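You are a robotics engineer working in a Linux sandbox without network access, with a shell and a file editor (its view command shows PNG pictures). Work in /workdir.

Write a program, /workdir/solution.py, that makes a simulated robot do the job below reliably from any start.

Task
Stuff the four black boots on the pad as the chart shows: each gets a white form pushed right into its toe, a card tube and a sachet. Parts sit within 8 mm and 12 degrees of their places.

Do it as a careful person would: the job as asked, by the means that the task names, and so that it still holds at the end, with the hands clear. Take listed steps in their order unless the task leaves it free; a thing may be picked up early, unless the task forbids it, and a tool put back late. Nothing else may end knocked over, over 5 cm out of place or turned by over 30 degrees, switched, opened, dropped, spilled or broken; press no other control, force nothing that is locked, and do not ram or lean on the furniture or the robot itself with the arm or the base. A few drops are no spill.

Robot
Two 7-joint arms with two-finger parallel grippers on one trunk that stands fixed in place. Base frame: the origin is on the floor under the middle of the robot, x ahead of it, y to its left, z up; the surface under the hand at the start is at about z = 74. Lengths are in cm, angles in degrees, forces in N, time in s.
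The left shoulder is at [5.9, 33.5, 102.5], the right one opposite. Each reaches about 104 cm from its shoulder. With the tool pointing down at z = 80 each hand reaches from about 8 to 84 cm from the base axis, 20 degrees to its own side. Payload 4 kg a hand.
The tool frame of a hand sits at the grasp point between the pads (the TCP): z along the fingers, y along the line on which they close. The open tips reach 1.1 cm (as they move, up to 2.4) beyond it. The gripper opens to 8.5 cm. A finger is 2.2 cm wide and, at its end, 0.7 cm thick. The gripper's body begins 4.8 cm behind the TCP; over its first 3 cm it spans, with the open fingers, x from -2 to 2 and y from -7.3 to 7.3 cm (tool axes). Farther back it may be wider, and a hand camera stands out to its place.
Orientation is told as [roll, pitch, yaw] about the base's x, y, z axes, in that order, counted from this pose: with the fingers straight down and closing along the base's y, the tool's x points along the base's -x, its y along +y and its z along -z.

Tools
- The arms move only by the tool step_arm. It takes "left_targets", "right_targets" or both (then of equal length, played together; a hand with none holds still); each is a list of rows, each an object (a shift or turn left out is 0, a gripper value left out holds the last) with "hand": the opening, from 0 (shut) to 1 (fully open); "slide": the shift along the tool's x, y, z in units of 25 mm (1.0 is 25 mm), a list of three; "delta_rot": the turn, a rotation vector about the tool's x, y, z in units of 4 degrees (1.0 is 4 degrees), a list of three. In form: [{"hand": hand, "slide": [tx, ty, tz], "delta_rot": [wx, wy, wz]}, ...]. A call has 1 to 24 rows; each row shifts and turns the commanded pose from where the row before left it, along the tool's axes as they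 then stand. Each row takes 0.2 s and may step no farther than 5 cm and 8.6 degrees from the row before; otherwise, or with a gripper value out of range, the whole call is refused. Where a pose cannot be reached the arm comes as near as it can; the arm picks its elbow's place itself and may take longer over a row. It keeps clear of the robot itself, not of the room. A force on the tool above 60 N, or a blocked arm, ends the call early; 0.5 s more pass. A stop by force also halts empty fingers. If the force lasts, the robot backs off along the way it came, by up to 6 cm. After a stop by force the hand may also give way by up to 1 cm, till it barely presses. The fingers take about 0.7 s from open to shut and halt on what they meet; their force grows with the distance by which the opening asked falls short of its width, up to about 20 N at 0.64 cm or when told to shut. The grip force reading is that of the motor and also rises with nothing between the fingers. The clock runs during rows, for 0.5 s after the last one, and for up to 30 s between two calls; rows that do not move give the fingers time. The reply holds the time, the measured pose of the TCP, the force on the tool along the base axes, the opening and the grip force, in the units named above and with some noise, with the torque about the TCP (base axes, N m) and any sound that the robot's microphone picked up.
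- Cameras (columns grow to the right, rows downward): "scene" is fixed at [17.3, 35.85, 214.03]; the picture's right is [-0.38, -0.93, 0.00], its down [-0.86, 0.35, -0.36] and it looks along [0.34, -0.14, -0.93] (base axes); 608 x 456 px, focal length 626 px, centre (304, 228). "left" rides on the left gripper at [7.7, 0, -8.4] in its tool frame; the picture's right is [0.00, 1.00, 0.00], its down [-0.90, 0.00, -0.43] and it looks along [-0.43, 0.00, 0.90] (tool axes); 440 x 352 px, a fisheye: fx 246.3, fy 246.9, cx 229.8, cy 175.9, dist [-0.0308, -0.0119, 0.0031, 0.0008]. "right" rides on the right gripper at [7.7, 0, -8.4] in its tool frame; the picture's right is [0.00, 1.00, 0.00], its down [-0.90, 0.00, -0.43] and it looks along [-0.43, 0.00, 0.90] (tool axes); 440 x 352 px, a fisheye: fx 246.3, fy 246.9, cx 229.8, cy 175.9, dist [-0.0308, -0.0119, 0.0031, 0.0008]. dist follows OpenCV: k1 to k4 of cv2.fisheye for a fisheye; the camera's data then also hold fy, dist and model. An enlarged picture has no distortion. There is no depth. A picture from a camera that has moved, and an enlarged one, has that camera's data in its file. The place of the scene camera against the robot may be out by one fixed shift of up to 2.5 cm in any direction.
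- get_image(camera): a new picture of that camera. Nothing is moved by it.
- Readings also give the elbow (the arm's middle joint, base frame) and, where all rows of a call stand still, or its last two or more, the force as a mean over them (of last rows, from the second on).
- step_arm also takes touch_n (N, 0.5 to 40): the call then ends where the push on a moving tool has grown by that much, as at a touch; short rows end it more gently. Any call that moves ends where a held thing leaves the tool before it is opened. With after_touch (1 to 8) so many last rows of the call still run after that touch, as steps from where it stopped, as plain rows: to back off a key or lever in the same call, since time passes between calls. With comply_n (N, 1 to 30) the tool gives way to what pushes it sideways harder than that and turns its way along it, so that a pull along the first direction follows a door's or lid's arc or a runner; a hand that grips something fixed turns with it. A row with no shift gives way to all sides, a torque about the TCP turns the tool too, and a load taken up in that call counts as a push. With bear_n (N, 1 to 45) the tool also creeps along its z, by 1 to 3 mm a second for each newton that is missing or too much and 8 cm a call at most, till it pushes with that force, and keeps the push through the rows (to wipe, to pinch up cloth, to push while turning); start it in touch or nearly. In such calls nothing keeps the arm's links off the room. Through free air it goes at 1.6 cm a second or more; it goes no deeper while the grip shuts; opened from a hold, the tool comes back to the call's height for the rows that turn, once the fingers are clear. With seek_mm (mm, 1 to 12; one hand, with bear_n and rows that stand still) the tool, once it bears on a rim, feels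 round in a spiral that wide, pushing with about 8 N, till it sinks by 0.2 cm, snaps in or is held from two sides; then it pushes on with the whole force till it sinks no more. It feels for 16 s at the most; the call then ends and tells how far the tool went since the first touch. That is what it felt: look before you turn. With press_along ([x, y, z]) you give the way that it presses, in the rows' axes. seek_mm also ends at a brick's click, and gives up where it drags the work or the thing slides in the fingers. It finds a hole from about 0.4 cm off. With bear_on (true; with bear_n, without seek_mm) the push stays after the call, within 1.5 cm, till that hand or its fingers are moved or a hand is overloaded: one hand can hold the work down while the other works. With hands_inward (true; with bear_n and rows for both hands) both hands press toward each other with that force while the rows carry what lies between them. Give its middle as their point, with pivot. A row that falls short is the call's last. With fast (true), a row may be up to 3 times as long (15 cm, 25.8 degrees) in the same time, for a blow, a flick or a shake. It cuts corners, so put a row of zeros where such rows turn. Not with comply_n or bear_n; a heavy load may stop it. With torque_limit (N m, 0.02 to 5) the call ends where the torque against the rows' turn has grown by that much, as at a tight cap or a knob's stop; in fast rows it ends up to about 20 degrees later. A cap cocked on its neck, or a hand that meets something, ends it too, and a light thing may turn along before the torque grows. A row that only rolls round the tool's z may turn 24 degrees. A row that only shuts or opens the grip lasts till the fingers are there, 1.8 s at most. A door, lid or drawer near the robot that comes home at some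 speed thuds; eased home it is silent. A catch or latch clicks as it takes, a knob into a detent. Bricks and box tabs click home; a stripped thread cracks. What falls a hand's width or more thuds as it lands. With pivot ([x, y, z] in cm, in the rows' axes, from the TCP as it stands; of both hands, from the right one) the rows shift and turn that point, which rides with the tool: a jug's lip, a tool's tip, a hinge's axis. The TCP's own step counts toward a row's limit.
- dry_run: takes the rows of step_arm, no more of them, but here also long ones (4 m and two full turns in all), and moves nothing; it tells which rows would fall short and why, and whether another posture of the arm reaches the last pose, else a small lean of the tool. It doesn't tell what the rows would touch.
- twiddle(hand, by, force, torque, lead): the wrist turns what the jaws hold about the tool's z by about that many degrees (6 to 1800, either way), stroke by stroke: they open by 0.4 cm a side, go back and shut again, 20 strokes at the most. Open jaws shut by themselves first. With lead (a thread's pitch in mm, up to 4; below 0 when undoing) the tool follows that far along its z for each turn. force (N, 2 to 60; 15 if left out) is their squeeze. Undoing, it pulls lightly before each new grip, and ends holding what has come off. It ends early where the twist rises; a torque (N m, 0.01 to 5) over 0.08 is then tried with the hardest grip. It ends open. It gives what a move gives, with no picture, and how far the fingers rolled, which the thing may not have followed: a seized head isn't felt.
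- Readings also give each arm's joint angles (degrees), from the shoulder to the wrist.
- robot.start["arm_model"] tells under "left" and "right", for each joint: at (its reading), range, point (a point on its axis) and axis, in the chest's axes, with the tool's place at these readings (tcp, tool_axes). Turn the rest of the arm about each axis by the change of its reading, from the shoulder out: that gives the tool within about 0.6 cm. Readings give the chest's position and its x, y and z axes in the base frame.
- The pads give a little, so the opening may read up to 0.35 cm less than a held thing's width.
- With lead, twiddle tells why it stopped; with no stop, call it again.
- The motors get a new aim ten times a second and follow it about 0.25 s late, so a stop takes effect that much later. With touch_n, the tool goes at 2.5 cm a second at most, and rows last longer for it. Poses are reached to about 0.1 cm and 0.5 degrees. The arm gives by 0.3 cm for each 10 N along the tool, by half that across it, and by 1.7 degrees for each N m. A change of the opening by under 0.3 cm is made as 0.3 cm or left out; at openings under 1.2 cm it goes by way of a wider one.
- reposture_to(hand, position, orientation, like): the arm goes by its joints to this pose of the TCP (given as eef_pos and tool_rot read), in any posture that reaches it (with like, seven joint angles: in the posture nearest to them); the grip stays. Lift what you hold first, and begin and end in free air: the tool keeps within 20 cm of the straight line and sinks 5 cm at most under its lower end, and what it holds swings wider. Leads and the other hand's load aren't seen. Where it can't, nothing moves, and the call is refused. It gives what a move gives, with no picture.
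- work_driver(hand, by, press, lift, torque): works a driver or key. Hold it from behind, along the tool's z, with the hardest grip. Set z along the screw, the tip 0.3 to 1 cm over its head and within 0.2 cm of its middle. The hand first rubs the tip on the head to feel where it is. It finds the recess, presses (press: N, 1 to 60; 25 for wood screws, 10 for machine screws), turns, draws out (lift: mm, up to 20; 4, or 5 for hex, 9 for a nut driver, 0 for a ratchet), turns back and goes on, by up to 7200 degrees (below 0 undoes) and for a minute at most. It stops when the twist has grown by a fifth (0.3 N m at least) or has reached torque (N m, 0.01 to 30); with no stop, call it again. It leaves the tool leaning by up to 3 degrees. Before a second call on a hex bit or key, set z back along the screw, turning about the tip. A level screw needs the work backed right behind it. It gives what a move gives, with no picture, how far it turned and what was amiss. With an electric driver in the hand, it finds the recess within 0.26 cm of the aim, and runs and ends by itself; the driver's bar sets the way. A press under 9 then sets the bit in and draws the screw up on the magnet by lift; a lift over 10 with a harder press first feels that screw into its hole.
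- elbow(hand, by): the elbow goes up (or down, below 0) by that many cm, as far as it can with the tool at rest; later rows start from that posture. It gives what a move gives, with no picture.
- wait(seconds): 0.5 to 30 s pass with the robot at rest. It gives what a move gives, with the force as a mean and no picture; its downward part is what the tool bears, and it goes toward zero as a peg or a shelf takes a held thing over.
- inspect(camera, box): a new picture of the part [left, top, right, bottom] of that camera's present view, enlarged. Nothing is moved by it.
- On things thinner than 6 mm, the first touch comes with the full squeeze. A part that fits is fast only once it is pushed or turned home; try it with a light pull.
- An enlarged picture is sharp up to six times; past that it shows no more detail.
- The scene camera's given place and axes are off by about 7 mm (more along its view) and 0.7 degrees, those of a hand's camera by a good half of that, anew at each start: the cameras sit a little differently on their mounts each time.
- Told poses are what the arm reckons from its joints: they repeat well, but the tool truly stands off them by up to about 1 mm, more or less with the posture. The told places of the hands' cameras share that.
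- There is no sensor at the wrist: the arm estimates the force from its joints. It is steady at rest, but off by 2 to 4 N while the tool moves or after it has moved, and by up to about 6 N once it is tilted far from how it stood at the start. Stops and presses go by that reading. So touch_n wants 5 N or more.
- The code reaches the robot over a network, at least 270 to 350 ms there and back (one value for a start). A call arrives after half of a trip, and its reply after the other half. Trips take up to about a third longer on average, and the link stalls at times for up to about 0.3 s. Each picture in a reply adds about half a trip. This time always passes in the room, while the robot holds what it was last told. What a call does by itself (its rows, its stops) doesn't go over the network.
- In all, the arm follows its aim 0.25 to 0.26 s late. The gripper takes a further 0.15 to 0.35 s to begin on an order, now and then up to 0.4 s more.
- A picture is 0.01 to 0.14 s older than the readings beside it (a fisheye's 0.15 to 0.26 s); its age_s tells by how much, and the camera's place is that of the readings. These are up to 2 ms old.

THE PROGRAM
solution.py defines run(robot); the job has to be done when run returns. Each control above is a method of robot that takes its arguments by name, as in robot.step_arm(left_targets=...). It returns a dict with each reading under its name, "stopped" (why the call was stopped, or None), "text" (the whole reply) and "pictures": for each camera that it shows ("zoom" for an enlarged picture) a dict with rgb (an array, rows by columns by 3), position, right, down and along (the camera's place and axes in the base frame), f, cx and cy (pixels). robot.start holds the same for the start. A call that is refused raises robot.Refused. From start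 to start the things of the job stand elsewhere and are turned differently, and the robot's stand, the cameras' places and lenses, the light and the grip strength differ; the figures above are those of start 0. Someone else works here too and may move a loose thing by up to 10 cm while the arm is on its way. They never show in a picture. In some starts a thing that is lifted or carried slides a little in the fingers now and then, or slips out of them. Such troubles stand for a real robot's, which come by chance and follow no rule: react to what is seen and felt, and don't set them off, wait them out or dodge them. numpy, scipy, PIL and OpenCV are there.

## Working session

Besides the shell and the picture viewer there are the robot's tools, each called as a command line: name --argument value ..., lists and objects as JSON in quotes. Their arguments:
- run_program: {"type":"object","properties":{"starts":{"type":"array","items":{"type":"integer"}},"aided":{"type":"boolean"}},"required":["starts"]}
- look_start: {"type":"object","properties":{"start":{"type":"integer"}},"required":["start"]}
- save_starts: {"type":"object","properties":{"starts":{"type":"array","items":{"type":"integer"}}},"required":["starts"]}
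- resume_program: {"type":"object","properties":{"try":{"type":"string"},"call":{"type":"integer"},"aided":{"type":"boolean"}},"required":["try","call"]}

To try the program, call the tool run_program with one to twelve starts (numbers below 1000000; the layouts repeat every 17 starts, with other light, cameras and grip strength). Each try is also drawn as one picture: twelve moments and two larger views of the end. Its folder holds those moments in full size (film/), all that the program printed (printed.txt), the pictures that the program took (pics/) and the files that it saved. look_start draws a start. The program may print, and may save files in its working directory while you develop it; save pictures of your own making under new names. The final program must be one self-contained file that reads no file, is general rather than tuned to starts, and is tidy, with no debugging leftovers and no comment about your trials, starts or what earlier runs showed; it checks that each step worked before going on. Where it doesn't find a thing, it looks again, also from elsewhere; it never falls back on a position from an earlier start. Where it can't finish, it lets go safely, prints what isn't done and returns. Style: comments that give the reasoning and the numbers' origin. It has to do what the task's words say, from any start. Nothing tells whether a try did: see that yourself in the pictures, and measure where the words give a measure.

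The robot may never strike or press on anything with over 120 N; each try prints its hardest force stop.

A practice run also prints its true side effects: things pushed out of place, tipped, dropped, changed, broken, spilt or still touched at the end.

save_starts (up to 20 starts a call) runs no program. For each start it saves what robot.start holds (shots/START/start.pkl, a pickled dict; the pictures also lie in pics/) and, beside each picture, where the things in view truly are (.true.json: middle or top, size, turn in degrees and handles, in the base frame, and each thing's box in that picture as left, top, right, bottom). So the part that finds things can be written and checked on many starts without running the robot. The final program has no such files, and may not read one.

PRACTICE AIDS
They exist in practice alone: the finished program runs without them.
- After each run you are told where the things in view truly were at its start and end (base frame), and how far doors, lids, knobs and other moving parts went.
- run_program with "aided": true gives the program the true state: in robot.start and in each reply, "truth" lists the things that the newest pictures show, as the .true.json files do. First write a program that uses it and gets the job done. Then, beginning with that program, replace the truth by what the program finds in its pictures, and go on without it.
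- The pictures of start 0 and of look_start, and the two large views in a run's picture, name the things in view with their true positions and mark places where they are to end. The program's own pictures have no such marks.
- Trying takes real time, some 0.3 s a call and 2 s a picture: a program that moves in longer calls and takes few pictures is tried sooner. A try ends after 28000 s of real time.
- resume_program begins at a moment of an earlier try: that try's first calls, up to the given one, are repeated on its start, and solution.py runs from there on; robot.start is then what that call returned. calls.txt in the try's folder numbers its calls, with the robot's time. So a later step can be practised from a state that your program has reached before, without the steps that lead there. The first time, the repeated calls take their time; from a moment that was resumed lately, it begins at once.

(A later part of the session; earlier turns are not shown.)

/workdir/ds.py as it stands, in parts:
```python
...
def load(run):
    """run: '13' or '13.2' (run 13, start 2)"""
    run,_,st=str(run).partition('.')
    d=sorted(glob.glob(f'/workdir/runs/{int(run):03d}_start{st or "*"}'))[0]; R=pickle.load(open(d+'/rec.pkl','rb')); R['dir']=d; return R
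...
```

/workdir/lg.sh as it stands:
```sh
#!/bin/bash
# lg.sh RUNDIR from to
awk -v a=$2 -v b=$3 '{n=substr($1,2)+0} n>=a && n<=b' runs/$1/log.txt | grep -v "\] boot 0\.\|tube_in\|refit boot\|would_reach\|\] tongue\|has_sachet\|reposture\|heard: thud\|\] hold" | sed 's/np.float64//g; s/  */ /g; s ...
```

run_program --starts '[3,6,8,11,12,13,14,15]' --aided true

```text
start 3: the program ran to its end; ended at 1038 s after 497 calls; force stops 0; side effects: none; picture: runs/076_start3/film.png
truly, at the start (base frame, cm): marked boot pad middle [49.9, 15.7, 74.2], turned -88.0 degrees; left black boot middle [49.3, 33.8, 84.2], turned 2.0 degrees; right black boot middle [49.6, 22.7, 84.2], turned 2.0 degrees; left black boot middle [50.0, 8.6, 84.2], turned 2.0 degrees; right black boot middle [50.3, -2.5, 84.2], turned 2.0 degrees; white shoe form middle [42.0, 47.6, 78.9], turned 7.0 degrees; card tube middle [54.2, -16.6, 82.0], turned -111.0 degrees; silica gel sachet middle [39.4, -17.9, 77.1], turned -102.0 degrees; white shoe form middle [42.4, 62.3, 78.9], turned -1.0 degrees; card tube middle [63.4, -31.1, 82.0], turned -89.0 degrees; silica gel sachet middle [38.0, -25.0, 77.1], turned -102.0 degrees; white shoe form middle [65.0, 47.4, 78.9], turned -2.0 degrees; card tube middle [71.7, -10.7, 82.0], turned 166.0 degrees; silica gel sachet middle [44.3, -18.9, 77.1], turned -102.0 degrees; white shoe form middle [68.8, 60.9, 78.9], turned 4.0 degrees; card tube middle [73.7, -20.0, 82.0], turned 107.0 degrees
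truly, at the end (base frame, cm): marked boot pad middle [49.9, 15.7, 74.2], turned -88.0 degrees; left black boot middle [49.3, 33.8, 84.2], turned 2.0 degrees; right black boot middle [49.7, 22.7, 84.2], turned 2.0 degrees; left black boot middle [50.1, 8.7, 84.2], turned 2.0 degrees; right black boot middle [50.3, -2.2, 84.2], turned -1.0 degrees; white shoe form middle [54.3, -2.2, 81.4], turned 0.0 degrees; card tube middle [41.2, 33.8, 85.7], turned -139.0 degrees; silica gel sachet middle [42.8, -2.3, 80.3], turned 179.0 degrees; white shoe form middle [53.4, 33.9, 81.4], turned 1.0 degrees; card tube middle [42.4, -2.2, 85.7], turned -90.0 degrees; silica gel sachet middle [42.0, 22.3, 80.3], turned -179.0 degrees; white shoe form middle [53.5, 22.8, 81.4], turned 2.0 degrees; card tube middle [41.6, 22.2, 85.7], turned -162.0 degrees; silica gel sachet middle [42.4, 8.6, 80.3], turned -179.0 degrees; white shoe form middle [53.9, 8.9, 81.4], turned 0.0 degrees; card tube middle [42.0, 8.5, 85.7], turned 108.0 degrees
[131] MOVED form 7.4 330 11
[135] Trouble: the form is not where it was.
[213] MOVED tube 3.3 104 16
[216] Trouble: the tube is not where it was.
[365] MOVED sachet 6.1 178 11
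[369] Trouble: the rack is not where it was.
[496] Done: each boot has its form, tube and sachet.
cpu 114 calls 497 t 1037.6

start 6: the program ran to its end; ended at 1048 s after 514 calls; force stops 0; side effects: none; picture: runs/076_start6/film.png
truly, at the start (base frame, cm): marked boot pad middle [53.6, 16.8, 74.2], turned -89.0 degrees; left black boot middle [53.1, 34.9, 84.2], turned 1.0 degrees; right black boot middle [53.4, 23.8, 84.2], turned 1.0 degrees; left black boot middle [53.7, 9.7, 84.2], turned 1.0 degrees; right black boot middle [54.0, -1.4, 84.2], turned 1.0 degrees; white shoe form middle [40.1, 48.2, 78.9], turned 3.0 degrees; card tube middle [55.3, -17.4, 82.0], turned 152.0 degrees; silica gel sachet middle [37.0, -14.5, 77.1], turned -99.0 degrees; white shoe form middle [41.2, 59.7, 78.9], turned -2.0 degrees; card tube middle [47.7, -31.9, 82.0], turned -139.0 degrees; silica gel sachet middle [35.8, -21.6, 77.1], turned -99.0 degrees; white shoe form middle [62.3, 48.9, 78.9], turned 3.0 degrees; card tube middle [67.2, -13.8, 82.0], turned 19.0 degrees; silica gel sachet middle [41.9, -15.3, 77.1], turned -99.0 degrees; white shoe form middle [66.8, 59.1, 78.9], turned 10.0 degrees; card tube middle [66.0, -29.5, 82.0], turned -71.0 degrees
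truly, at the end (base frame, cm): marked boot pad middle [53.7, 16.8, 74.2], turned -89.0 degrees; left black boot middle [53.1, 34.9, 84.2], turned 1.0 degrees; right black boot middle [53.4, 23.8, 84.2], turned 2.0 degrees; left black boot middle [53.9, 9.9, 84.2], turned -1.0 degrees; right black boot middle [54.1, -1.4, 84.2], turned 2.0 degrees; card tube middle [44.9, 34.8, 85.7], turned 123.0 degrees; silica gel sachet middle [46.2, -1.9, 80.3], turned -177.0 degrees; card tube middle [45.7, 10.2, 85.7], turned -139.0 degrees; white shoe form middle [57.7, 10.0, 81.4], turned -1.0 degrees; card tube middle [45.4, 23.5, 85.7], turned -10.0 degrees; white shoe form middle [57.9, -1.2, 81.4], turned 2.0 degrees; card tube middle [45.9, -1.7, 85.7], turned -70.0 degrees; link plate middle [40.2, 76.6, 77.2], turned 0.0 degrees; left sole middle [52.5, -60.9, 76.7], turned 0.0 degrees; size plug middle [47.7, 76.8, 76.3], turned -90.0 degrees; link pin middle [39.5, 81.7, 77.4], turned -90.0 degrees
[132] MOVED form 7.6 149 -20
[136] Trouble: the form is not where it was.
[230] MOVED tube 3.8 257 6
[233] Trouble: the tube is not where it was.
[359] MOVED sachet 4.2 146 -25
[363] Trouble: the rack is not where it was.
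[513] Done: each boot has its form, tube and sachet.
cpu 115 calls 514 t 1047.5

start 8: the program ran to its end; ended at 1039 s after 516 calls; force stops 0; side effects: none; picture: runs/076_start8/film.png
truly, at the start (base frame, cm): marked boot pad middle [57.2, 21.5, 74.2], turned -90.0 degrees; left black boot middle [57.1, 39.7, 84.2], turned 0.0 degrees; right black boot middle [57.1, 28.5, 84.2], turned 0.0 degrees; left black boot middle [57.1, 14.5, 84.2], turned 0.0 degrees; right black boot middle [57.1, 3.3, 84.2], turned 0.0 degrees; white shoe form middle [45.7, 51.8, 78.9], turned -1.0 degrees; card tube middle [60.9, -11.5, 82.0], turned -163.0 degrees; silica gel sachet middle [42.1, -15.9, 77.1], turned -85.0 degrees; white shoe form middle [45.5, 63.5, 78.9], turned -16.0 degrees; card tube middle [60.2, -24.5, 82.0], turned -81.0 degrees; silica gel sachet middle [42.7, -23.1, 77.1], turned -85.0 degrees; white shoe form middle [67.6, 53.9, 78.9], turned 2.0 degrees; card tube middle [85.5, -3.2, 82.0], turned -133.0 degrees; silica gel sachet middle [47.1, -15.5, 77.1], turned -85.0 degrees; white shoe form middle [64.0, 64.3, 78.9], turned -4.0 degrees; card tube middle [78.4, -19.4, 82.0], turned -69.0 degrees
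truly, at the end (base frame, cm): marked boot pad middle [57.2, 21.5, 74.2], turned -90.0 degrees; left black boot middle [57.2, 39.8, 84.2], turned -1.0 degrees; right black boot middle [57.2, 28.5, 84.2], turned 0.0 degrees; left black boot middle [57.1, 14.5, 84.2], turned 0.0 degrees; right black boot middle [57.2, 3.6, 84.2], turned -2.0 degrees; white shoe form middle [61.0, 39.8, 81.4], turned 0.0 degrees; card tube middle [49.0, 40.1, 85.7], turned 165.0 degrees; silica gel sachet middle [49.4, 3.8, 80.3], turned 177.0 degrees; white shoe form middle [61.1, 28.5, 81.4], turned 1.0 degrees; card tube middle [49.3, 28.5, 85.7], turned -96.0 degrees; white shoe form middle [61.0, 14.6, 81.4], turned -1.0 degrees; card tube middle [49.0, 3.8, 85.7], turned -165.0 degrees; white shoe form middle [61.2, 3.3, 81.4], turned 1.0 degrees; card tube middle [49.5, 14.5, 85.7], turned -39.0 degrees; link plate middle [45.2, 81.6, 77.2], turned 0.0 degrees; left sole middle [57.4, -55.9, 76.7], turned 0.0 degrees
[71] MOVED form 7.3 318 -7
[75] Trouble: the form is not where it was.
[220] MOVED tube 3.9 182 14
[223] Trouble: the tube is not where it was.
[403] MOVED sachet 8.6 76 23
[407] Trouble: the rack is not where it was.
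[515] Done: each boot has its form, tube and sachet.
cpu 181 calls 516 t 1038.7

start 11: the program ran to its end; ended at 1038 s after 493 calls; force stops 0; side effects: none; picture: runs/076_start11/film.png
truly, at the start (base frame, cm): marked boot pad middle [55.0, 16.5, 74.2], turned -90.0 degrees; left black boot middle [54.9, 34.7, 84.2], turned 0.0 degrees; right black boot middle [54.9, 23.6, 84.2], turned 0.0 degrees; left black boot middle [54.9, 9.5, 84.2], turned 0.0 degrees; right black boot middle [54.9, -1.6, 84.2], turned 0.0 degrees; white shoe form middle [42.1, 48.4, 78.9], turned -3.0 degrees; card tube middle [54.2, -19.6, 82.0], turned -83.0 degrees; silica gel sachet middle [40.5, -16.7, 77.1], turned -101.0 degrees; white shoe form middle [41.5, 59.6, 78.9], turned -7.0 degrees; card tube middle [63.0, -21.1, 82.0], turned -173.0 degrees; silica gel sachet middle [39.1, -23.8, 77.1], turned -101.0 degrees; white shoe form middle [62.5, 47.0, 78.9], turned -4.0 degrees; card tube middle [62.8, -12.4, 82.0], turned -137.0 degrees; silica gel sachet middle [45.4, -17.7, 77.1], turned -101.0 degrees; white shoe form middle [62.7, 58.4, 78.9], turned -5.0 degrees; card tube middle [62.2, -36.2, 82.0], turned -24.0 degrees
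truly, at the end (base frame, cm): marked boot pad middle [55.0, 16.6, 74.2], turned -90.0 degrees; left black boot middle [55.0, 34.7, 84.2], turned 0.0 degrees; right black boot middle [55.0, 23.7, 84.2], turned -1.0 degrees; left black boot middle [54.9, 9.5, 84.2], turned 0.0 degrees; right black boot middle [54.9, -1.6, 84.2], turned 0.0 degrees; white shoe form middle [58.9, 23.6, 81.4], turned 0.0 degrees; card tube middle [47.0, 23.8, 85.7], turned -54.0 degrees; silica gel sachet middle [47.3, -1.6, 80.3], turned -180.0 degrees; white shoe form middle [58.8, 34.8, 81.4], turned -1.0 degrees; card tube middle [47.0, 9.6, 85.7], turned -172.0 degrees; white shoe form middle [58.8, 9.6, 81.4], turned 0.0 degrees; card tube middle [46.9, 35.0, 85.7], turned -137.0 degrees; white shoe form middle [58.9, -1.6, 81.4], turned 1.0 degrees; card tube middle [47.0, -1.5, 85.7], turned -23.0 degrees; link plate middle [40.2, 76.6, 77.2], turned 0.0 degrees; left sole middle [52.4, -60.9, 76.7], turned 0.0 degrees
[102] MOVED form 4.3 188 4
[109] Trouble: the form is not between the fingers.
[250] MOVED tube 5.2 96 3
[254] Trouble: the tube is not where it was.
[372] MOVED sachet 4.6 291 8
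[376] Trouble: the rack is not where it was.
[492] Done: each boot has its form, tube and sachet.
cpu 112 calls 493 t 1037.5

start 12: the program ran to its end; ended at 1765 s after 787 calls; force stops 0; side effects: none; picture: runs/076_start12/film.png
truly, at the start (base frame, cm): marked boot pad middle [46.1, 12.3, 74.2], turned -90.0 degrees; left black boot middle [46.0, 30.5, 84.2], turned 0.0 degrees; right black boot middle [46.0, 19.3, 84.2], turned 0.0 degrees; left black boot middle [46.0, 5.3, 84.2], turned 0.0 degrees; right black boot middle [46.1, -5.9, 84.2], turned 0.0 degrees; white shoe form middle [37.4, 42.6, 78.9], turned 1.0 degrees; card tube middle [58.8, -21.5, 82.0], turned -115.0 degrees; silica gel sachet middle [35.0, -19.7, 77.1], turned -99.0 degrees; white shoe form middle [35.8, 54.9, 78.9], turned -16.0 degrees; card tube middle [48.9, -27.8, 82.0], turned -29.0 degrees; silica gel sachet middle [33.8, -26.8, 77.1], turned -99.0 degrees; white shoe form middle [55.4, 43.0, 78.9], turned 3.0 degrees; card tube middle [74.2, -15.1, 82.0], turned 80.0 degrees; silica gel sachet middle [39.9, -20.5, 77.1], turned -99.0 degrees; white shoe form middle [60.1, 55.6, 78.9], turned -8.0 degrees; card tube middle [55.2, -37.5, 82.0], turned -30.0 degrees
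truly, at the end (base frame, cm): marked boot pad middle [46.1, 12.3, 74.2], turned -90.0 degrees; left black boot middle [46.0, 30.5, 84.2], turned 0.0 degrees; right black boot middle [46.0, 19.3, 84.2], turned 0.0 degrees; left black boot middle [46.1, 5.3, 84.2], turned 0.0 degrees; right black boot middle [46.1, -5.9, 84.2], turned 0.0 degrees; white shoe form middle [37.6, 42.4, 78.9], turned 12.0 degrees; card tube middle [38.2, 19.3, 85.7], turned -100.0 degrees; silica gel sachet middle [38.5, 5.3, 80.3], turned 180.0 degrees; white shoe form middle [50.1, 30.3, 81.4], turned -1.0 degrees; card tube middle [38.2, 5.3, 85.7], turned -29.0 degrees; white shoe form middle [50.0, 19.3, 81.4], turned 1.0 degrees; card tube middle [38.0, 30.5, 85.7], turned 110.0 degrees; silica gel sachet middle [38.5, 19.3, 80.3], turned -180.0 degrees; white shoe form middle [50.0, 5.4, 81.4], turned -1.0 degrees; card tube middle [55.2, -37.5, 82.0], turned -30.0 degrees; silica gel sachet middle [38.8, -27.6, 77.1], turned -99.0 degrees
[73] MOVED form 7.5 43 8
[77] Trouble: the form is not where it was.
[199] Trouble: the form is not between the fingers.
[234] Trouble: the right arm finds no way to [25. 40. 88.].
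[270] Trouble: the right arm finds no way to [25. 37. 88.].
[306] Trouble: the right arm finds no way to [25. 38. 88.].
[342] Trouble: the right arm finds no way to [25. 36. 87.].
[380] Trouble: the right arm finds no way to [25. 40. 88.].
[416] Trouble: the right arm finds no way to [25. 38. 88.].
[452] Trouble: the right arm finds no way to [25. 37. 88.].
[488] Trouble: the right arm finds no way to [25. 36. 87.].
[536] Trouble: the right arm finds no way to [30. 43. 91.].
[565] MOVED tube 5.6 122 8
[569] Trouble: the tube is not where it was.
[666] MOVED sachet 4.0 24 13
[670] Trouble: the rack is not where it was.
[786] Not done: boot 4 from the left, from the form on.
cpu 419 calls 787 t 1764.5

start 13: the program ran to its end; ended at 1033 s after 513 calls; force stops 0; side effects: none; picture: runs/076_start13/film.png
truly, at the start (base frame, cm): marked boot pad middle [62.7, 20.4, 74.2], turned -96.0 degrees; left black boot middle [64.3, 38.5, 84.2], turned -6.0 degrees; right black boot middle [63.3, 27.4, 84.2], turned -6.0 degrees; left black boot middle [61.9, 13.4, 84.2], turned -6.0 degrees; right black boot middle [60.9, 2.3, 84.2], turned -6.0 degrees; white shoe form middle [50.9, 52.6, 78.9], turned 2.0 degrees; card tube middle [64.7, -13.0, 82.0], turned 173.0 degrees; silica gel sachet middle [48.4, -13.1, 77.1], turned -85.0 degrees; white shoe form middle [50.4, 61.8, 78.9], turned -2.0 degrees; card tube middle [61.6, -32.4, 82.0], turned -7.0 degrees; silica gel sachet middle [49.0, -20.3, 77.1], turned -85.0 degrees; white shoe form middle [71.7, 53.3, 78.9], turned -8.0 degrees; card tube middle [83.6, -12.7, 82.0], turned -150.0 degrees; silica gel sachet middle [53.4, -12.7, 77.1], turned -85.0 degrees; white shoe form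 middle [68.9, 68.4, 78.9], turned 33.0 degrees; card tube middle [78.8, -26.7, 82.0], turned 1.0 degrees
truly, at the end (base frame, cm): marked boot pad middle [62.7, 20.4, 74.2], turned -96.0 degrees; left black boot middle [64.4, 38.6, 84.2], turned -6.0 degrees; right black boot middle [63.3, 27.4, 84.2], turned -6.0 degrees; left black boot middle [62.0, 13.4, 84.2], turned -6.0 degrees; right black boot middle [60.9, 2.3, 84.2], turned -6.0 degrees; white shoe form middle [67.2, 27.0, 81.4], turned -4.0 degrees; card tube middle [56.3, 39.7, 85.7], turned 151.0 degrees; silica gel sachet middle [53.2, 3.2, 80.3], turned 175.0 degrees; white shoe form middle [68.3, 38.1, 81.4], turned -7.0 degrees; card tube middle [55.4, 28.2, 85.7], turned -13.0 degrees; white shoe form middle [64.7, 2.0, 81.4], turned -4.0 degrees; card tube middle [53.9, 14.3, 85.7], turned -126.0 degrees; white shoe form middle [65.9, 13.2, 81.4], turned -8.0 degrees; card tube middle [52.9, 3.2, 85.7], turned -34.0 degrees; link plate middle [50.2, 81.6, 77.2], turned 0.0 degrees
[70] MOVED form 9.9 208 -13
[74] Trouble: the form is not where it was.
[272] MOVED tube 9.4 245 -17
[276] Trouble: the tube is not where it was.
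[400] MOVED sachet 4.0 32 -10
[404] Trouble: the rack is not where it was.
[512] Done: each boot has its form, tube and sachet.
cpu 127 calls 513 t 1032.5

start 14: the program ran to its end; ended at 1323 s after 606 calls; force stops 0; side effects: none; picture: runs/076_start14/film.png
truly, at the start (base frame, cm): marked boot pad middle [48.7, 27.0, 74.2], turned -90.0 degrees; left black boot middle [48.6, 45.2, 84.2], turned 0.0 degrees; right black boot middle [48.6, 34.1, 84.2], turned 0.0 degrees; left black boot middle [48.7, 20.0, 84.2], turned 0.0 degrees; right black boot middle [48.7, 8.9, 84.2], turned 0.0 degrees; white shoe form middle [35.7, 57.8, 78.9], turned 0.0 degrees; card tube middle [51.5, -6.6, 82.0], turned -69.0 degrees; silica gel sachet middle [34.6, -4.1, 77.1], turned -95.0 degrees; white shoe form middle [35.9, 72.5, 78.9], turned 1.0 degrees; card tube middle [48.0, -21.8, 82.0], turned -1.0 degrees; silica gel sachet middle [34.0, -11.3, 77.1], turned -95.0 degrees; white shoe form middle [56.3, 58.3, 78.9], turned -4.0 degrees; card tube middle [78.4, 1.9, 82.0], turned 159.0 degrees; silica gel sachet middle [39.6, -4.5, 77.1], turned -95.0 degrees; white shoe form middle [62.2, 70.7, 78.9], turned 9.0 degrees; card tube middle [65.3, -4.3, 82.0], turned -170.0 degrees
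truly, at the end (base frame, cm): marked boot pad middle [48.7, 27.0, 74.2], turned -90.0 degrees; left black boot middle [48.6, 45.2, 84.2], turned 0.0 degrees; right black boot middle [48.6, 34.0, 84.2], turned 0.0 degrees; left black boot middle [48.7, 20.0, 84.2], turned 0.0 degrees; right black boot middle [48.7, 8.8, 84.2], turned 0.0 degrees; card tube middle [40.6, 45.2, 85.7], turned -70.0 degrees; silica gel sachet middle [40.9, 8.7, 80.3], turned 180.0 degrees; card tube middle [40.7, 20.0, 85.7], turned 29.0 degrees; white shoe form middle [52.5, 20.0, 81.4], turned 0.0 degrees; card tube middle [40.7, 8.7, 85.7], turned 134.0 degrees; white shoe form middle [52.5, 8.7, 81.4], turned 1.0 degrees; card tube middle [40.9, 33.8, 86.5], turned -157.0 degrees; left sole middle [47.5, -50.9, 76.7], turned 0.0 degrees
[71] MOVED form 6.9 94 6
[75] Trouble: the form is not where it was.
[136] Trouble: the form slipped out.
[226] Trouble: the form slipped out.
[325] MOVED tube 3.6 132 13
[328] Trouble: the tube is not where it was.
[464] MOVED sachet 9.2 355 5
[468] Trouble: the rack is not where it was.
[605] Not done: boot 2 from the left, its tube stands high.
cpu 258 calls 606 t 1322.2

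start 15: the program ran to its end; ended at 1219 s after 556 calls; force stops 0; side effects: none; picture: runs/076_start15/film.png
truly, at the start (base frame, cm): marked boot pad middle [51.0, 22.4, 74.2], turned -89.0 degrees; left black boot middle [50.7, 40.5, 84.2], turned 1.0 degrees; right black boot middle [50.9, 29.4, 84.2], turned 1.0 degrees; left black boot middle [51.0, 15.3, 84.2], turned 1.0 degrees; right black boot middle [51.2, 4.2, 84.2], turned 1.0 degrees; white shoe form middle [43.1, 52.8, 78.9], turned 1.0 degrees; card tube middle [58.7, -12.1, 82.0], turned -122.0 degrees; silica gel sachet middle [34.2, -7.9, 77.1], turned -92.0 degrees; white shoe form middle [40.4, 62.8, 78.9], turned 1.0 degrees; card tube middle [47.8, -24.2, 82.0], turned 28.0 degrees; silica gel sachet middle [34.0, -15.1, 77.1], turned -92.0 degrees; white shoe form middle [68.0, 53.3, 78.9], turned 2.0 degrees; card tube middle [71.8, -4.6, 82.0], turned -73.0 degrees; silica gel sachet middle [39.2, -8.0, 77.1], turned -92.0 degrees; white shoe form middle [61.2, 65.5, 78.9], turned -26.0 degrees; card tube middle [65.9, -28.6, 82.0], turned 87.0 degrees
truly, at the end (base frame, cm): marked boot pad middle [51.1, 22.3, 74.2], turned -89.0 degrees; left black boot middle [50.7, 40.5, 84.2], turned 1.0 degrees; right black boot middle [50.9, 29.4, 84.2], turned 1.0 degrees; left black boot middle [51.1, 15.3, 84.2], turned 1.0 degrees; right black boot middle [51.2, 4.2, 84.2], turned 1.0 degrees; white shoe form middle [54.6, 29.4, 81.4], turned 1.0 degrees; card tube middle [42.8, 29.1, 85.7], turned -106.0 degrees; silica gel sachet middle [43.3, 3.9, 80.3], turned -173.0 degrees; white shoe form middle [54.7, 40.6, 81.4], turned 0.0 degrees; card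 tube middle [43.3, 15.3, 85.7], turned 83.0 degrees; white shoe form middle [55.0, 15.3, 81.4], turned 0.0 degrees; card tube middle [42.7, 40.7, 85.7], turned -88.0 degrees; white shoe form middle [55.1, 4.3, 81.4], turned 2.0 degrees; card tube middle [43.0, 4.0, 85.7], turned 84.0 degrees; link plate middle [40.2, 81.6, 77.2], turned 0.0 degrees; left sole middle [52.4, -55.9, 76.7], turned 0.0 degrees
[110] Trouble: the form slipped out.
[129] MOVED form 4.3 214 21
[133] Trouble: the form is not where it was.
[160] Trouble: the form slipped out.
[274] MOVED tube 8.5 64 0
[277] Trouble: the tube is not where it was.
[411] MOVED sachet 6.3 285 -17
[415] Trouble: the rack is not where it was.
[555] Done: each boot has its form, tube and sachet.
cpu 213 calls 556 t 1218.5
```

```bash
cd /workdir && cp fallback6.py solution.py; ./lg.sh 076_start12 60 275 220 | grep -v "refit boot" | cut -c1-220 | head -70; echo ======; ./lg.sh 076_start14 120 620 200 | grep -v "refit tube\|refit rack\|took tube\|took sachet" | cut -c1-200 | head -70; grep "tongue\|tube_in\|has_sachet" runs/076_start14/log.txt | cut -c1-120 | tr '\n' ';'
```

```text
[64] refit tube 0.79 [74.24 -15.14 82. ] 0.0 err [0.04 -0.04] yaw 80.0 tilt 0
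[64] refit tube 0.79 [58.85 -21.46 82. ] 0.0 err [0.05 0.04] yaw -115.0 tilt 0
[64] refit tube 0.76 [48.95 -27.77 82. ] 0.0 err [0.05 0.03] yaw -29.0 tilt 0
[64] refit tube 0.74 [55.27 -37.53 82. ] 0.0 err [0.07 -0.03] yaw -30.0 tilt 0
[64] refit rack 0.76 [37. -23.6 76. ] 80.7 
[70] refit form 0.59 [55.43 42.98 77. ] 2.8 err [0.03 -0.02] yaw 3.0 tilt 3
[70] refit form 0.59 [55.43 42.98 77. ] 2.8 err [0.03 -0.02] yaw 3.0 tilt 3
[70] refit form 0.57 [60.1 55.67 77. ] -7.2 err [0. 0.07] yaw -8.0 tilt 3
[70] refit form 0.57 [60.11 55.67 77. ] -7.2 err [0.01 0.07] yaw -8.0 tilt 3
[70] refit form 0.50 [35.62 54.99 77. ] -17.1 err [-0.18 0.09] yaw -16.0 tilt 3
[70] refit form 0.49 [35.62 54.99 77. ] -17.1 err [-0.18 0.09] yaw -16.0 tilt 3
[70] refit form 0.47 [37.28 42.59 77. ] -0.2 err [-0.12 -0.01] yaw 1.0 tilt 3
[70] refit form 0.47 [37.28 42.58 77. ] -0.3 err [-0.12 -0.02] yaw 1.0 tilt 3
[70] refit form 0.30 [61.91 52.64 77. ] 45.0 err [1.81 -2.96] yaw -8.0 tilt 3
[70] refit form 0.31 [61.91 52.64 77. ] 45.0 err [1.81 -2.96] yaw -8.0 tilt 3
[70] refit form 0.26 [47.51 42.74 77. ] 15.0 err [-7.89 -0.26] yaw 3.0 tilt 3
[70] refit form 0.25 [47.51 42.74 77. ] 15.0 err [-7.89 -0.26] yaw 3.0 tilt 3
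[70] refit form 0.59 [55.43 42.98 77. ] 2.8 err [0.03 -0.02] yaw 3.0 tilt 3
[70] refit form 0.59 [55.43 42.98 77. ] 2.8 err [0.03 -0.02] yaw 3.0 tilt 3
[70] refit form 0.39 [59.33 55.77 77. ] -7.9 err [-0.77 0.17] yaw -8.0 tilt 3
[70] refit form 0.59 [60.09 55.64 77. ] -7.6 err [-0.01 0.04] yaw -8.0 tilt 3
[70] refit form 0.27 [57.41 40.94 77. ] 45.0 err [2.01 -2.06] yaw 3.0 tilt 3
[70] refit form 0.29 [57.41 40.94 77. ] 45.0 err [2.01 -2.06] yaw 3.0 tilt 3
[70] refit form 0.30 [32.21 44.54 77. ] -15.0 err [-5.19 1.94] yaw 1.0 tilt 3
[70] refit form 0.23 [32.21 44.54 77. ] -15.0 err [-5.19 1.94] yaw 1.0 tilt 3
[70] refit form 0.56 [35.65 55.01 77. ] -16.8 err [-0.15 0.11] yaw -16.0 tilt 3
[70] refit form 0.56 [35.65 55.01 77. ] -16.8 err [-0.15 0.11] yaw -16.0 tilt 3
[70] refit form 0.20 [56.51 53.54 77. ] 45.0 err [-3.59 -2.06] yaw -8.0 tilt 3
[70] refit form 0.18 [56.51 53.54 77. ] 45.0 err [-3.59 -2.06] yaw -8.0 tilt 3
[70] stock boot[39. 31.]0.76 boot[39. 19.]0.83 boot[39. 5.]0.80 boot[39. -6.]0.78 chart[76. 15.]0.95 tube[59. -21.]0.79 tube[74. -15.]0.79 tube[49. -28.]0.76 tube[55. -38.]0.74 rack[37. -24.]0.76 form[60. 56.]0.59 form[5
[77] refit form 0.16 [41.16 60.15 77. ] -9.3 err [5.36 5.25] yaw -16.0 tilt 3
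[77] PRINT Trouble: the form is not where it was.
[96] refit form 0.54 [35.73 54.88 77. ] -16.9 err [-0.07 -0.02] yaw -16.0 tilt 3
[96] refit form 0.54 [35.72 54.88 77. ] -16.9 err [-0.08 -0.02] yaw -16.0 tilt 3
[96] refit form 0.44 [55.45 44.09 77. ] -10.4 err [0.05 1.09] yaw 3.0 tilt 3
[96] refit form 0.67 [55.44 42.86 77. ] 2.9 err [0.04 -0.14] yaw 3.0 tilt 3
[96] refit form 0.24 [26.96 72.95 77. ] 75.0 err [-8.84 18.05] yaw -16.0 tilt 3
[96] refit form 0.24 [26.96 72.95 77. ] 75.0 err [-8.84 18.05] yaw -16.0 tilt 3
[96] refit form 0.20 [40.46 50.45 77. ] -75.0 err [4.66 -4.45] yaw -16.0 tilt 3
[96] refit form 0.18 [40.46 50.45 77. ] -75.0 err [4.66 -4.45] yaw -16.0 tilt 3
[96] refit form 0.26 [30.56 54.95 77. ] 0.0 err [-5.24 0.05] yaw -16.0 tilt 3
[96] refit form 0.23 [30.56 54.95 77. ] 0.0 err [-5.24 0.05] yaw -16.0 tilt 3
[96] refit form 0.21 [27.86 59.45 77. ] -45.0 err [-7.94 4.55] yaw -16.0 tilt 3
[96] refit form 0.18 [27.86 59.45 77. ] -45.0 err [-7.94 4.55] yaw -16.0 tilt 3
[96] refit form 0.23 [26.06 55.85 77. ] 0.0 err [-9.74 0.95] yaw -16.0 tilt 3
[96] refit form 0.19 [26.06 55.85 77. ] 0.0 err [-9.74 0.95] yaw -16.0 tilt 3
[96] refit form 0.50 [54.54 43.25 74.85] -1.7 err [-1.29 -0.12] yaw 3.0 tilt 3
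[96] refit form 0.50 [54.64 43.27 74.84] -2.2 err [-1.22 -0.08] yaw 3.0 tilt 3
[96] refit form 0.29 [35.84 55.54 76.64] -30.0 err [-0.6 1.01] yaw -16.0 tilt 3
[96] refit form 0.28 [35.84 55.54 76.64] -30.0 err [-0.6 1.01] yaw -16.0 tilt 3
[96] refit form 0.35 [34.4 44.53 77.11] -8.4 err [-3.63 1.98] yaw 1.0 tilt 3
[96] refit form 0.35 [34.39 44.55 77.14] -8.3 err [-3.63 2. ] yaw 1.0 tilt 3
[96] refit form 0.23 [29.38 54.95 76.64] 0.0 err [-7.16 0.05] yaw -16.0 tilt 3
[96] refit form 0.21 [29.38 54.95 76.64] 0.0 err [-7.16 0.05] yaw -16.0 tilt 3
[96] refit form 0.46 [36.84 43.78 75.77] -7.6 err [-1.15 1.18] yaw 1.0 tilt 3
[96] refit form 0.46 [36.81 43.58 75.58] -6.1 err [-1.15 0.93] yaw 1.0 tilt 3
[96] refit form 0.25 [38.35 47.52 76.64] 75.0 err [0.76 4.2 ] yaw 1.0 tilt 3
[96] refit form 0.24 [38.35 47.52 76.64] 75.0 err [0.76 4.2 ] yaw 1.0 tilt 3
[96] refit form 0.27 [34.84 53.84 76.57] -15.0 err [-1.66 -2.33] yaw -16.0 tilt 3
[96] refit form 0.27 [34.84 53.84 76.57] -15.0 err [-1.66 -2.33] yaw -16.0 tilt 3
[96] refit form 0.22 [28.2 54.52 76.57] 0.0 err [-7.95 -1.79] yaw -16.0 tilt 3
[96] refit form 0.22 [28.2 54.52 76.57] 0.0 err [-7.95 -1.79] yaw -16.0 tilt 3
[96] refit form 0.54 [54.18 41.95 74.44] -1.3 err [-1.52 -2.26] yaw 3.0 tilt 3
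[96] refit form 0.56 [54.46 41.94 74.35] -1.0 err [-1.23 -2.27] yaw 3.0 tilt 3
[96] refit form 0.24 [30.76 56.9 76.57] -30.0 err [-6.05 0.95] yaw -16.0 tilt 3
[96] refit form 0.22 [30.76 56.9 76.57] -30.0 err [-6.05 0.95] yaw -16.0 tilt 3
[96] refit form 0.43 [34.33 42.35 76.26] -4.3 err [-3.44 -1.67] yaw 1.0 tilt 3
[96] refit form 0.44 [34.62 42.5 77.01] -3.8 err [-3.06 -1.78] yaw 1.0 tilt 3
[96] refit form 0.38 [51.92 42.92 75.85] -4.8 err [-3.95 -1.15] yaw 3.0 tilt 3
[96] refit form 0.45 [53.24 42.67 75.42] -3.4 err [-2.63 -1.37] yaw 3.0 tilt 3
======
[130] refit form 0.60 [35.86 72.66 77. ] 1.5 err [-0.04 0.16] yaw 1.0 tilt 3
[130] refit form 0.60 [35.86 72.66 77. ] 1.5 err [-0.04 0.16] yaw 1.0 tilt 3
[134] took form left gap 0.68 tilt 61
[136] form_step.bring_form stopped: stopped in row 5 (left hand): the held thing left the tool; the commanded pose is now the 
[136] PRINT Trouble: the form slipped out.
[153] refit form 0.47 [36.58 72.7 77. ] 11.6 err [-0.02 0.1 ] yaw 11.0 tilt 3
[153] refit form 0.47 [36.58 72.7 77. ] 11.6 err [-0.02 0.1 ] yaw 11.0 tilt 3
[153] refit form 0.32 [32.46 71.07 77. ] 30.0 err [-4.14 -1.53] yaw 11.0 tilt 3
[153] refit form 0.21 [32.46 71.07 77. ] 30.0 err [-4.14 -1.53] yaw 11.0 tilt 3
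[153] refit form 0.20 [39.66 70.17 77. ] 60.0 err [3.06 -2.43] yaw 11.0 tilt 3
[153] refit form 0.19 [39.66 70.17 77. ] 60.0 err [3.06 -2.43] yaw 11.0 tilt 3
[153] refit form 0.23 [37.86 76.47 77. ] -30.0 err [1.26 3.87] yaw 11.0 tilt 3
[153] refit form 0.24 [37.86 76.47 77. ] -30.0 err [1.26 3.87] yaw 11.0 tilt 3
[153] refit form 0.16 [32.46 75.57 77. ] -30.0 err [-4.14 2.97] yaw 11.0 tilt 3
[153] refit form 0.16 [32.46 75.57 77. ] -30.0 err [-4.14 2.97] yaw 11.0 tilt 3
[153] refit form 0.25 [42.36 56.67 77. ] -60.0 err [-13.94 -1.63] yaw -4.0 tilt 3
[153] refit form 0.25 [42.36 56.67 77. ] -60.0 err [-13.94 -1.63] yaw -4.0 tilt 3
[153] refit form 0.23 [27.06 88.17 77. ] -90.0 err [-9.54 15.57] yaw 11.0 tilt 3
[153] refit form 0.22 [27.06 88.17 77. ] -90.0 err [-9.54 15.57] yaw 11.0 tilt 3
[153] refit form 0.23 [35.83 72.57 76.64] 15.0 err [-1.49 -0.23] yaw 11.0 tilt 3
[153] refit form 0.23 [35.83 72.57 76.64] 15.0 err [-1.49 -0.23] yaw 11.0 tilt 3
[153] refit form 0.27 [28.86 87.54 76.64] -90.0 err [-7.74 15.68] yaw 11.0 tilt 3
[153] refit form 0.22 [28.86 87.54 76.64] -90.0 err [-7.74 15.68] yaw 11.0 tilt 3
[153] refit form 0.15 [35.16 66.84 76.64] -90.0 err [-1.44 -5.02] yaw 11.0 tilt 3
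[153] refit form 0.14 [35.16 66.84 76.64] -90.0 err [-1.44 -5.02] yaw 11.0 tilt 3
[153] refit form 0.28 [33.4 71.47 76.57] 15.0 err [-3.17 -2.58] yaw 11.0 tilt 3
[153] refit form 0.29 [33.4 71.47 76.57] 15.0 err [-3.17 -2.58] yaw 11.0 tilt 3
[153] refit form 0.24 [36.41 73.34 76.57] 0.0 err [-0.54 -0.67] yaw 11.0 tilt 3
[153] refit form 0.28 [36.41 73.34 76.57] 0.0 err [-0.54 -0.67] yaw 11.0 tilt 3
[153] refit form 0.24 [26.63 88.72 76.57] -90.0 err [-11.38 16.47] yaw 11.0 tilt 3
[153] refit form 0.23 [26.63 88.72 76.57] -90.0 err [-11.38 16.47] yaw 11.0 tilt 3
[153] refit form 0.27 [30.4 69.76 76.57] 30.0 err [-5.8 -4.24] yaw 11.0 tilt 3
[153] refit form 0.24 [30.4 69.76 76.57] 30.0 err [-5.8 -4.24] yaw 11.0 tilt 3
[153] refit form 0.16 [40.96 69.23 76.57] -75.0 err [2.91 -3.4 ] yaw 11.0 tilt 3
[153] refit form 0.16 [40.96 69.23 76.57] -75.0 err [2.91 -3.4 ] yaw 11.0 tilt 3
[153] refit form 0.24 [32.81 79.64 76.57] 0.0 err [-4.14 5.63] yaw 11.0 tilt 3
[153] refit form 0.26 [32.81 79.64 76.57] 0.0 err [-4.14 5.63] yaw 11.0 tilt 3
[153] refit form 0.25 [34.95 73.08 76.57] 15.0 err [-2.36 1.75] yaw 11.0 tilt 3
[153] refit form 0.25 [34.95 73.08 76.57] 15.0 err [-2.36 1.75] yaw 11.0 tilt 3
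[153] refit form 0.33 [28.39 88.72 76.57] -90.0 err [-6.8 16.47] yaw 11.0 tilt 3
[153] refit form 0.31 [28.39 88.72 76.57] -90.0 err [-6.8 16.47] yaw 11.0 tilt 3
[153] refit form 0.24 [30.87 70.92 76.57] 30.0 err [-6.74 -0.63] yaw 11.0 tilt 3
[153] refit form 0.21 [30.87 70.92 76.57] 30.0 err [-6.74 -0.63] yaw 11.0 tilt 3
[153] refit form 0.12 [40.77 67.68 76.57] -75.0 err [5.44 -4.21] yaw 11.0 tilt 3
[153] refit form 0.13 [40.77 67.68 76.57] -75.0 err [5.44 -4.21] yaw 11.0 tilt 3
[153] refit form 0.21 [28.86 85.47 77. ] 105.0 err [-7.74 12.87] yaw 11.0 tilt 3
[153] refit form 0.21 [28.86 85.47 77. ] 105.0 err [-7.74 12.87] yaw 11.0 tilt 3
[153] refit form 0.19 [42.36 69.27 77. ] 90.0 err [5.76 -3.33] yaw 11.0 tilt 3
[153] refit form 0.19 [42.36 69.27 77. ] 90.0 err [5.76 -3.33] yaw 11.0 tilt 3
[153] refit form 0.20 [35.16 72.87 77. ] -165.0 err [-1.44 0.27] yaw 11.0 tilt 3
[153] refit form 0.20 [35.16 72.87 77. ] -165.0 err [-1.44 0.27] yaw 11.0 tilt 3
[153] refit form 0.22 [39.66 73.77 77. ] -165.0 err [3.06 1.17] yaw 11.0 tilt 3
[153] refit form 0.19 [39.66 73.77 77. ] -165.0 err [3.06 1.17] yaw 11.0 tilt 3
[153] refit form 0.16 [28.86 79.17 77. ] 105.0 err [-7.74 6.57] yaw 11.0 tilt 3
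[153] refit form 0.17 [28.86 79.17 77. ] 105.0 err [-7.74 6.57] yaw 11.0 tilt 3
[153] refit form 0.18 [31.56 71.07 77. ] -165.0 err [-5.04 -1.53] yaw 11.0 tilt 3
[153] refit form 0.19 [31.56 71.07 77. ] -165.0 err [-5.04 -1.53] yaw 11.0 tilt 3
[153] refit form 0.14 [41.46 58.47 77. ] 105.0 err [-14.84 0.17] yaw -4.0 tilt 3
[153] refit form 0.11 [41.46 58.47 77. ] 105.0 err [-14.84 0.17] yaw -4.0 tilt 3
[153] refit form 0.16 [37.86 69.27 77. ] 105.0 err [1.26 -3.33] yaw 11.0 tilt 3
[153] refit form 0.16 [37.86 69.27 77. ] 105.0 err [1.26 -3.33] yaw 11.0 tilt 3
[153] refit form 0.22 [32.39 76.54 76.64] 135.0 err [-3.69 3.42] yaw 11.0 tilt 3
[153] refit form 0.19 [32.39 76.54 76.64] 135.0 err [-3.69 3.42] yaw 11.0 tilt 3
[153] refit form 0.18 [35.39 73.17 76.64] -165.0 err [-0.49 0.77] yaw 11.0 tilt 3
[153] refit form 0.19 [35.39 73.17 76.64] -165.0 err [-0.49 0.77] yaw 11.0 tilt 3
[153] refit form 0.18 [44.99 69.34 76.64] 135.0 err [8.91 -3.78] yaw 11.0 tilt 3
[153] refit form 0.20 [44.99 69.34 76.64] 135.0 err [8.91 -3.78] yaw 11.0 tilt 3
[153] refit form 0.16 [32.15 67.58 76.64] -120.0 err [-4.08 -4.37] yaw 11.0 tilt 3
[153] refit form 0.18 [32.15 67.58 76.64] -120.0 err [-4.08 -4.37] yaw 11.0 tilt 3
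[153] refit form 0.22 [34.47 73.08 76.57] 165.0 err [-1.42 1.75] yaw 11.0 tilt 3
[71] tongue None;[95] tongue None;[114] tongue -8.64;[123] tongue -4.02;[126] tongue None;[156] tongue None;[175] tongue -9.03;[184] tongue -4.33;[187] tongue None;[206] tongue -8.76;[215] tongue -4.29;[218] tongue None;[249] tongue None;[269] tongue -9.24;[278] tongue -4.28;[281] tube_in None None;[300] tube_in [-0.06  0.07 -0.02] err [0.04 0.07] yaw -70.0 tilt 1;[303] tube_in None None;[322] tube_in [-0.17  0.04 -0.01] err [ 0.05 -0.04] yaw -154.0 tilt 1;[325] tube_in None None;[362] tube_in None None;[382] tube_in [ 0.05 -0.06  0.05] err [ 0.11 -0.02] yaw 29.0 tilt 2;[385] tube_in None None;[405] tube_in [-0.06 -0.05  0.03] err [-0.02 -0.01] yaw 134.0 tilt 1;[408] tube_in [-0.08 -0.04  0.04] err [-0.04 -0.  ] yaw 134.0 tilt 1;[409] has_sachet False;[424] tube_in [-0.03 -0.03  0.03] err [0.01 0.01] yaw 134.0 tilt 1;[431] tube_in [-0.09 -0.04  0.02] err [-0.03 -0.05] yaw 134.0 tilt 1;[432] has_sachet True;[435] tube_in [ 0.06 -0.05  0.01] err [0.08 0.02] yaw 29.0 tilt 2;[436] has_sachet False;[447] tube_in [ 0.14 -0.09  0.06] err [ 0.16 -0.02] yaw 29.0 tilt 2;[454] tube_in [ 0.02 -0.04  0.07] err [ 0.02 -0.03] yaw 29.0 tilt 2;[455] has_sachet True;[463] tube_in [-0.19  0.05 -0.01] err [ 0.05 -0.06] yaw -154.0 tilt 1;[464] has_sachet False;[500] tube_in [-0.19  0.05  0.01] err [ 0.02 -0.07] yaw -154.0 tilt 1;[501] has_sachet False;[524] tube_in [-0.22  0.06 -0.06] err [-0.01 -0.05] yaw -154.0 tilt 1;[531] tube_in [-0.23  0.05  0.07] err [ 0.03 -0.02] yaw -154.0 tilt 1;[532] has_sachet True;[546] tube_in [-0.22 -0.    0.09] err [ 0.   -0.05] yaw -154.0 tilt 1;[547] has_sachet True;[561] tube_in [0.02 0.02 0.84] err [-0.02  0.1 ] yaw -157.0 tilt 1;[562] has_sachet True;[565] tube_in [-0.11  0.08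  0.08] err [0.03 0.01] yaw -70.0 tilt 1;[566] has_sachet False;[577] tube_in [-0.02  0.04  0.13] err [ 0.11 -0.03] yaw -70.0 tilt 1;[584] tube_in [-0.02  0.01  0.16] err [0.11 0.03] yaw -70.0 tilt 2;[585] has_sachet True;[588] tube_in [-0.01  0.01  0.17] err [0.12 0.05] yaw -70.0 tilt 2;[589] has_sachet True;[592] tube_in [-0.02  0.01  0.94] err [-0.07  0.1 ] yaw -157.0 tilt 1;[593] has_sachet True;[596] tube_in [ 0.   -0.06  0.18] err [ 0.16 -0.1 ] yaw 29.0 tilt 2;[597] has_sachet True;[600] tube_in [-0.14 -0.03  0.22] err [ 0.06 -0.13] yaw 134.0 tilt 1;[601] has_sachet True;
```

```bash
cd /workdir && grep "rummage \[\|PRINT\|took\|dry:" runs/076_start12/log.txt | sed 's/np.float64//g; s/  */ /g; s/\[ /[/g' | awk '{n=substr($1,2)+0} n<=345' | cut -c1-250 | grep -v "would_reach" ; echo; grep "sachet_lean\|SHIFTED\|PRINT\|took sachet\|stopped" runs/076_start14/log.txt | awk '{n=substr($1,2)+0} n>=460' | cut -c1-150; python ds.py 76.14 524,531,532,547,561,562,593 4 0.7 0.4
```

```text
[77] PRINT Trouble: the form is not where it was.
[96] rummage [41.16 60.15 77. ] form[55.4 42.9 77. ]0.67[0. 0. 1.] form[35.7 54.9 77. ]0.54[0. 0. 1.] form[36.8 43.6 75.6]0.46[-0.29 0.05 -0.96]
[107] took form left gap 0.69 tilt 57
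[138] took form left gap 0.69 tilt 56
[169] took form left gap 0.69 tilt 56
[199] PRINT Trouble: the form is not between the fingers.
[217] rummage [36.01 43.31 75.58] form[37.6 42.1 77. ]0.52[0. 0. 1.]
[234] PRINT Trouble: the right arm finds no way to [25. 40. 88.].
[253] rummage [37.57 42.14 77. ] form[37.6 42.2 77. ]0.50[0. 0. 1.]
[270] PRINT Trouble: the right arm finds no way to [25. 37. 88.].
[289] rummage [37.65 42.2 77. ] form[37.6 42.2 77. ]0.51[0. 0. 1.]
[306] PRINT Trouble: the right arm finds no way to [25. 38. 88.].
[325] rummage [37.65 42.16 77. ] form[37.7 42.1 77. ]0.49[0. 0. 1.]
[342] PRINT Trouble: the right arm finds no way to [25. 36. 87.].

[468] PRINT Trouble: the rack is not where it was.
[521] took sachet left gap 0.78 tilt 0
[532] sachet_lean [-0.19  1.34  0.01]
[543] SHIFTED 1
[547] sachet_lean [ 0.09  1.35 -0.  ]
[558] SHIFTED 1
[562] sachet_lean None
[574] took sachet left gap 0.78 tilt 0
[585] sachet_lean None
[589] sachet_lean None
[593] sachet_lean None
[597] sachet_lean None
[601] sachet_lean None
[605] PRINT Not done: boot 2 from the left, its tube stands high.
```

View /workdir/v/a.png

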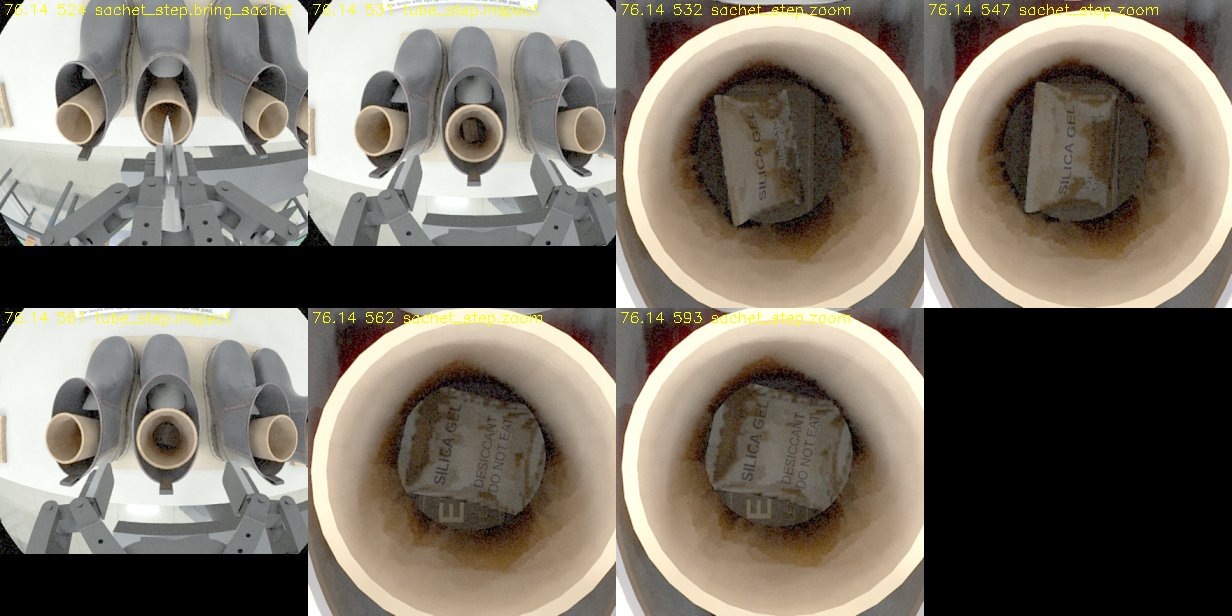

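```bash
cd /workdir && cat exp4.py; grep -l rumset t*.py; python - <<'E'
import pickle
S=pickle.load(open('/workdir/rumset.pkl','rb')); print(type(S),len(S)); x=S[0]; print(type(x), x.keys() if isinstance(x,dict) else [type(y) for y in x])
E
cat $(grep -l rumset t*.py | tail -1) | head -50
```

```text
"""dev: ways of standing a sachet up"""
from final import *
import final as F
def state(job,r,boot,tag):
    boot.tube=boot.see_tube(job.inspect(boot)); z=job.working.zoom(put(boot.tube.pose,4.5*Z)); a=boot.sachet_lean(z)
    H=boot.pose@HEEL; T=[e for e in r.log if e['truth'] and e['name']=='get_image'][-1]['truth']
    S=[t for t in T if 'sachet' in t['name'] and norm(t['centre']-H[:3,3])<7]
    tilt=S[0]['tilt'] if S else 99
    print('STATE',tag,None if a is None else (a@H[:3,:3])[:2].round(1),*(['t%d'%tilt,'(%.1f %.1f)'%tuple(put(inv(H),S[0]['centre'])[:2]),'y%d'%round((S[0]['yaw']-heading(H)+90)%180-90)] if S else []),'T',(inv(H)@boot.tube.pose)[:2,3].round(1),'B',(inv(boot.mark)@boot.pose)[:2,3].round(1))
    return a,tilt
def stroke(job,boot,aside,corners,n=10):
    """corners: (ahead, toward the lean side, lift)"""
    ahead = np.cross(aside, Z) * np.sign(np.cross(aside, Z) @ boot.pose[:3, 0])
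    c=[a*ahead+b*aside+z*Z for a,b,z in corners]
    job.shift_tube(boot, np.vstack([np.linspace(a, b, n) for a, b in zip(c, c[1:])]))
OLD=[(0,0,.15),(.95,0,2.8),(1.15,0,.15),(.4,0,.15),(-.15,0,2.8),(-.35,0,.15),(0,0,.15)]
def seq(job,r,boot,ways):
    a,t=state(job,r,boot,'first')
    for k,w in enumerate(ways):
        if a is None: break
        stroke(job,boot,unit(a),w); a,t=state(job,r,boot,k)
N1=[(0,0,.15),(.95,0,2.8),(1.15,0,.15),(.4,0,.15),(-.15,0,2.8),(-.25,0,.15)]
N2=[(0,0,.15),(.95,0,2.8),(1.15,0,.15),(.5,0,.15),(-.1,0,2.8),(-.1,0,.15)]
def upset(job,boot,s):
    """knock an upright sachet over"""
    c=[0.15*Z]+[boot.pose[:3,:3]@(w,s*a,z) for w,a,z in [(0,-0.7,4),(0.8,-0.7,4),(0.8,0.75,4),(0.8,0.75,4),(0.3,0.2,4),(0.2,0,0.2),(0,0,0.15)]]
    job.shift_tube(boot,np.vstack([np.linspace(a,b,n+1)[1:] for a,b,n in zip(c,c[1:],(5,2,1,2,2,3,1))]))
def series(job,r,boots,way,n=2):
    s=1
    for boot in boots:
        a,t=state(job,r,boot,'first')
        for i in range(n):
            if a is None: s=-s; upset(job,boot,s); a,t=state(job,r,boot,'upset')
            for k in range(2):
                if a is not None: stroke(job,boot,unit(a),way); a,t=state(job,r,boot,'>')
t73.py
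t79.py
<class 'list'> 28
<class 'tuple'> [<class 'str'>, <class 'int'>, <class 'list'>, <class 'list'>, <class 'list'>]
import pickle,numpy as np,re,sys
from final import *
from multiprocessing import Pool
C=pickle.load(open('rumset.pkl','rb')); CH=pickle.load(open('charts.pkl','rb'))
def one(c):
    name,n,p,pics,T=c; st=int(name.split('start')[1]); ch=CH[st%17]
    if put(inv(ch),np.r_[p[:2],0])[0]<-22: return ''
    V=[View(pic,gap,*cal) for s,pic,gap,cal in pics]
    found=spot(Form,V,p,(16,16),Form.fallen)
    return ''.join(f"{name} {n} {put(inv(ch),f.centre).round(1)} {f.score:.2f}\n" for f in found if min([norm(put(f.pose,(0,0,4.9))-t['centre']) for t in T],default=99)>3)
if __name__=='__main__': print(len(C)); print(''.join(Pool(2).map(one,C,1)))
```

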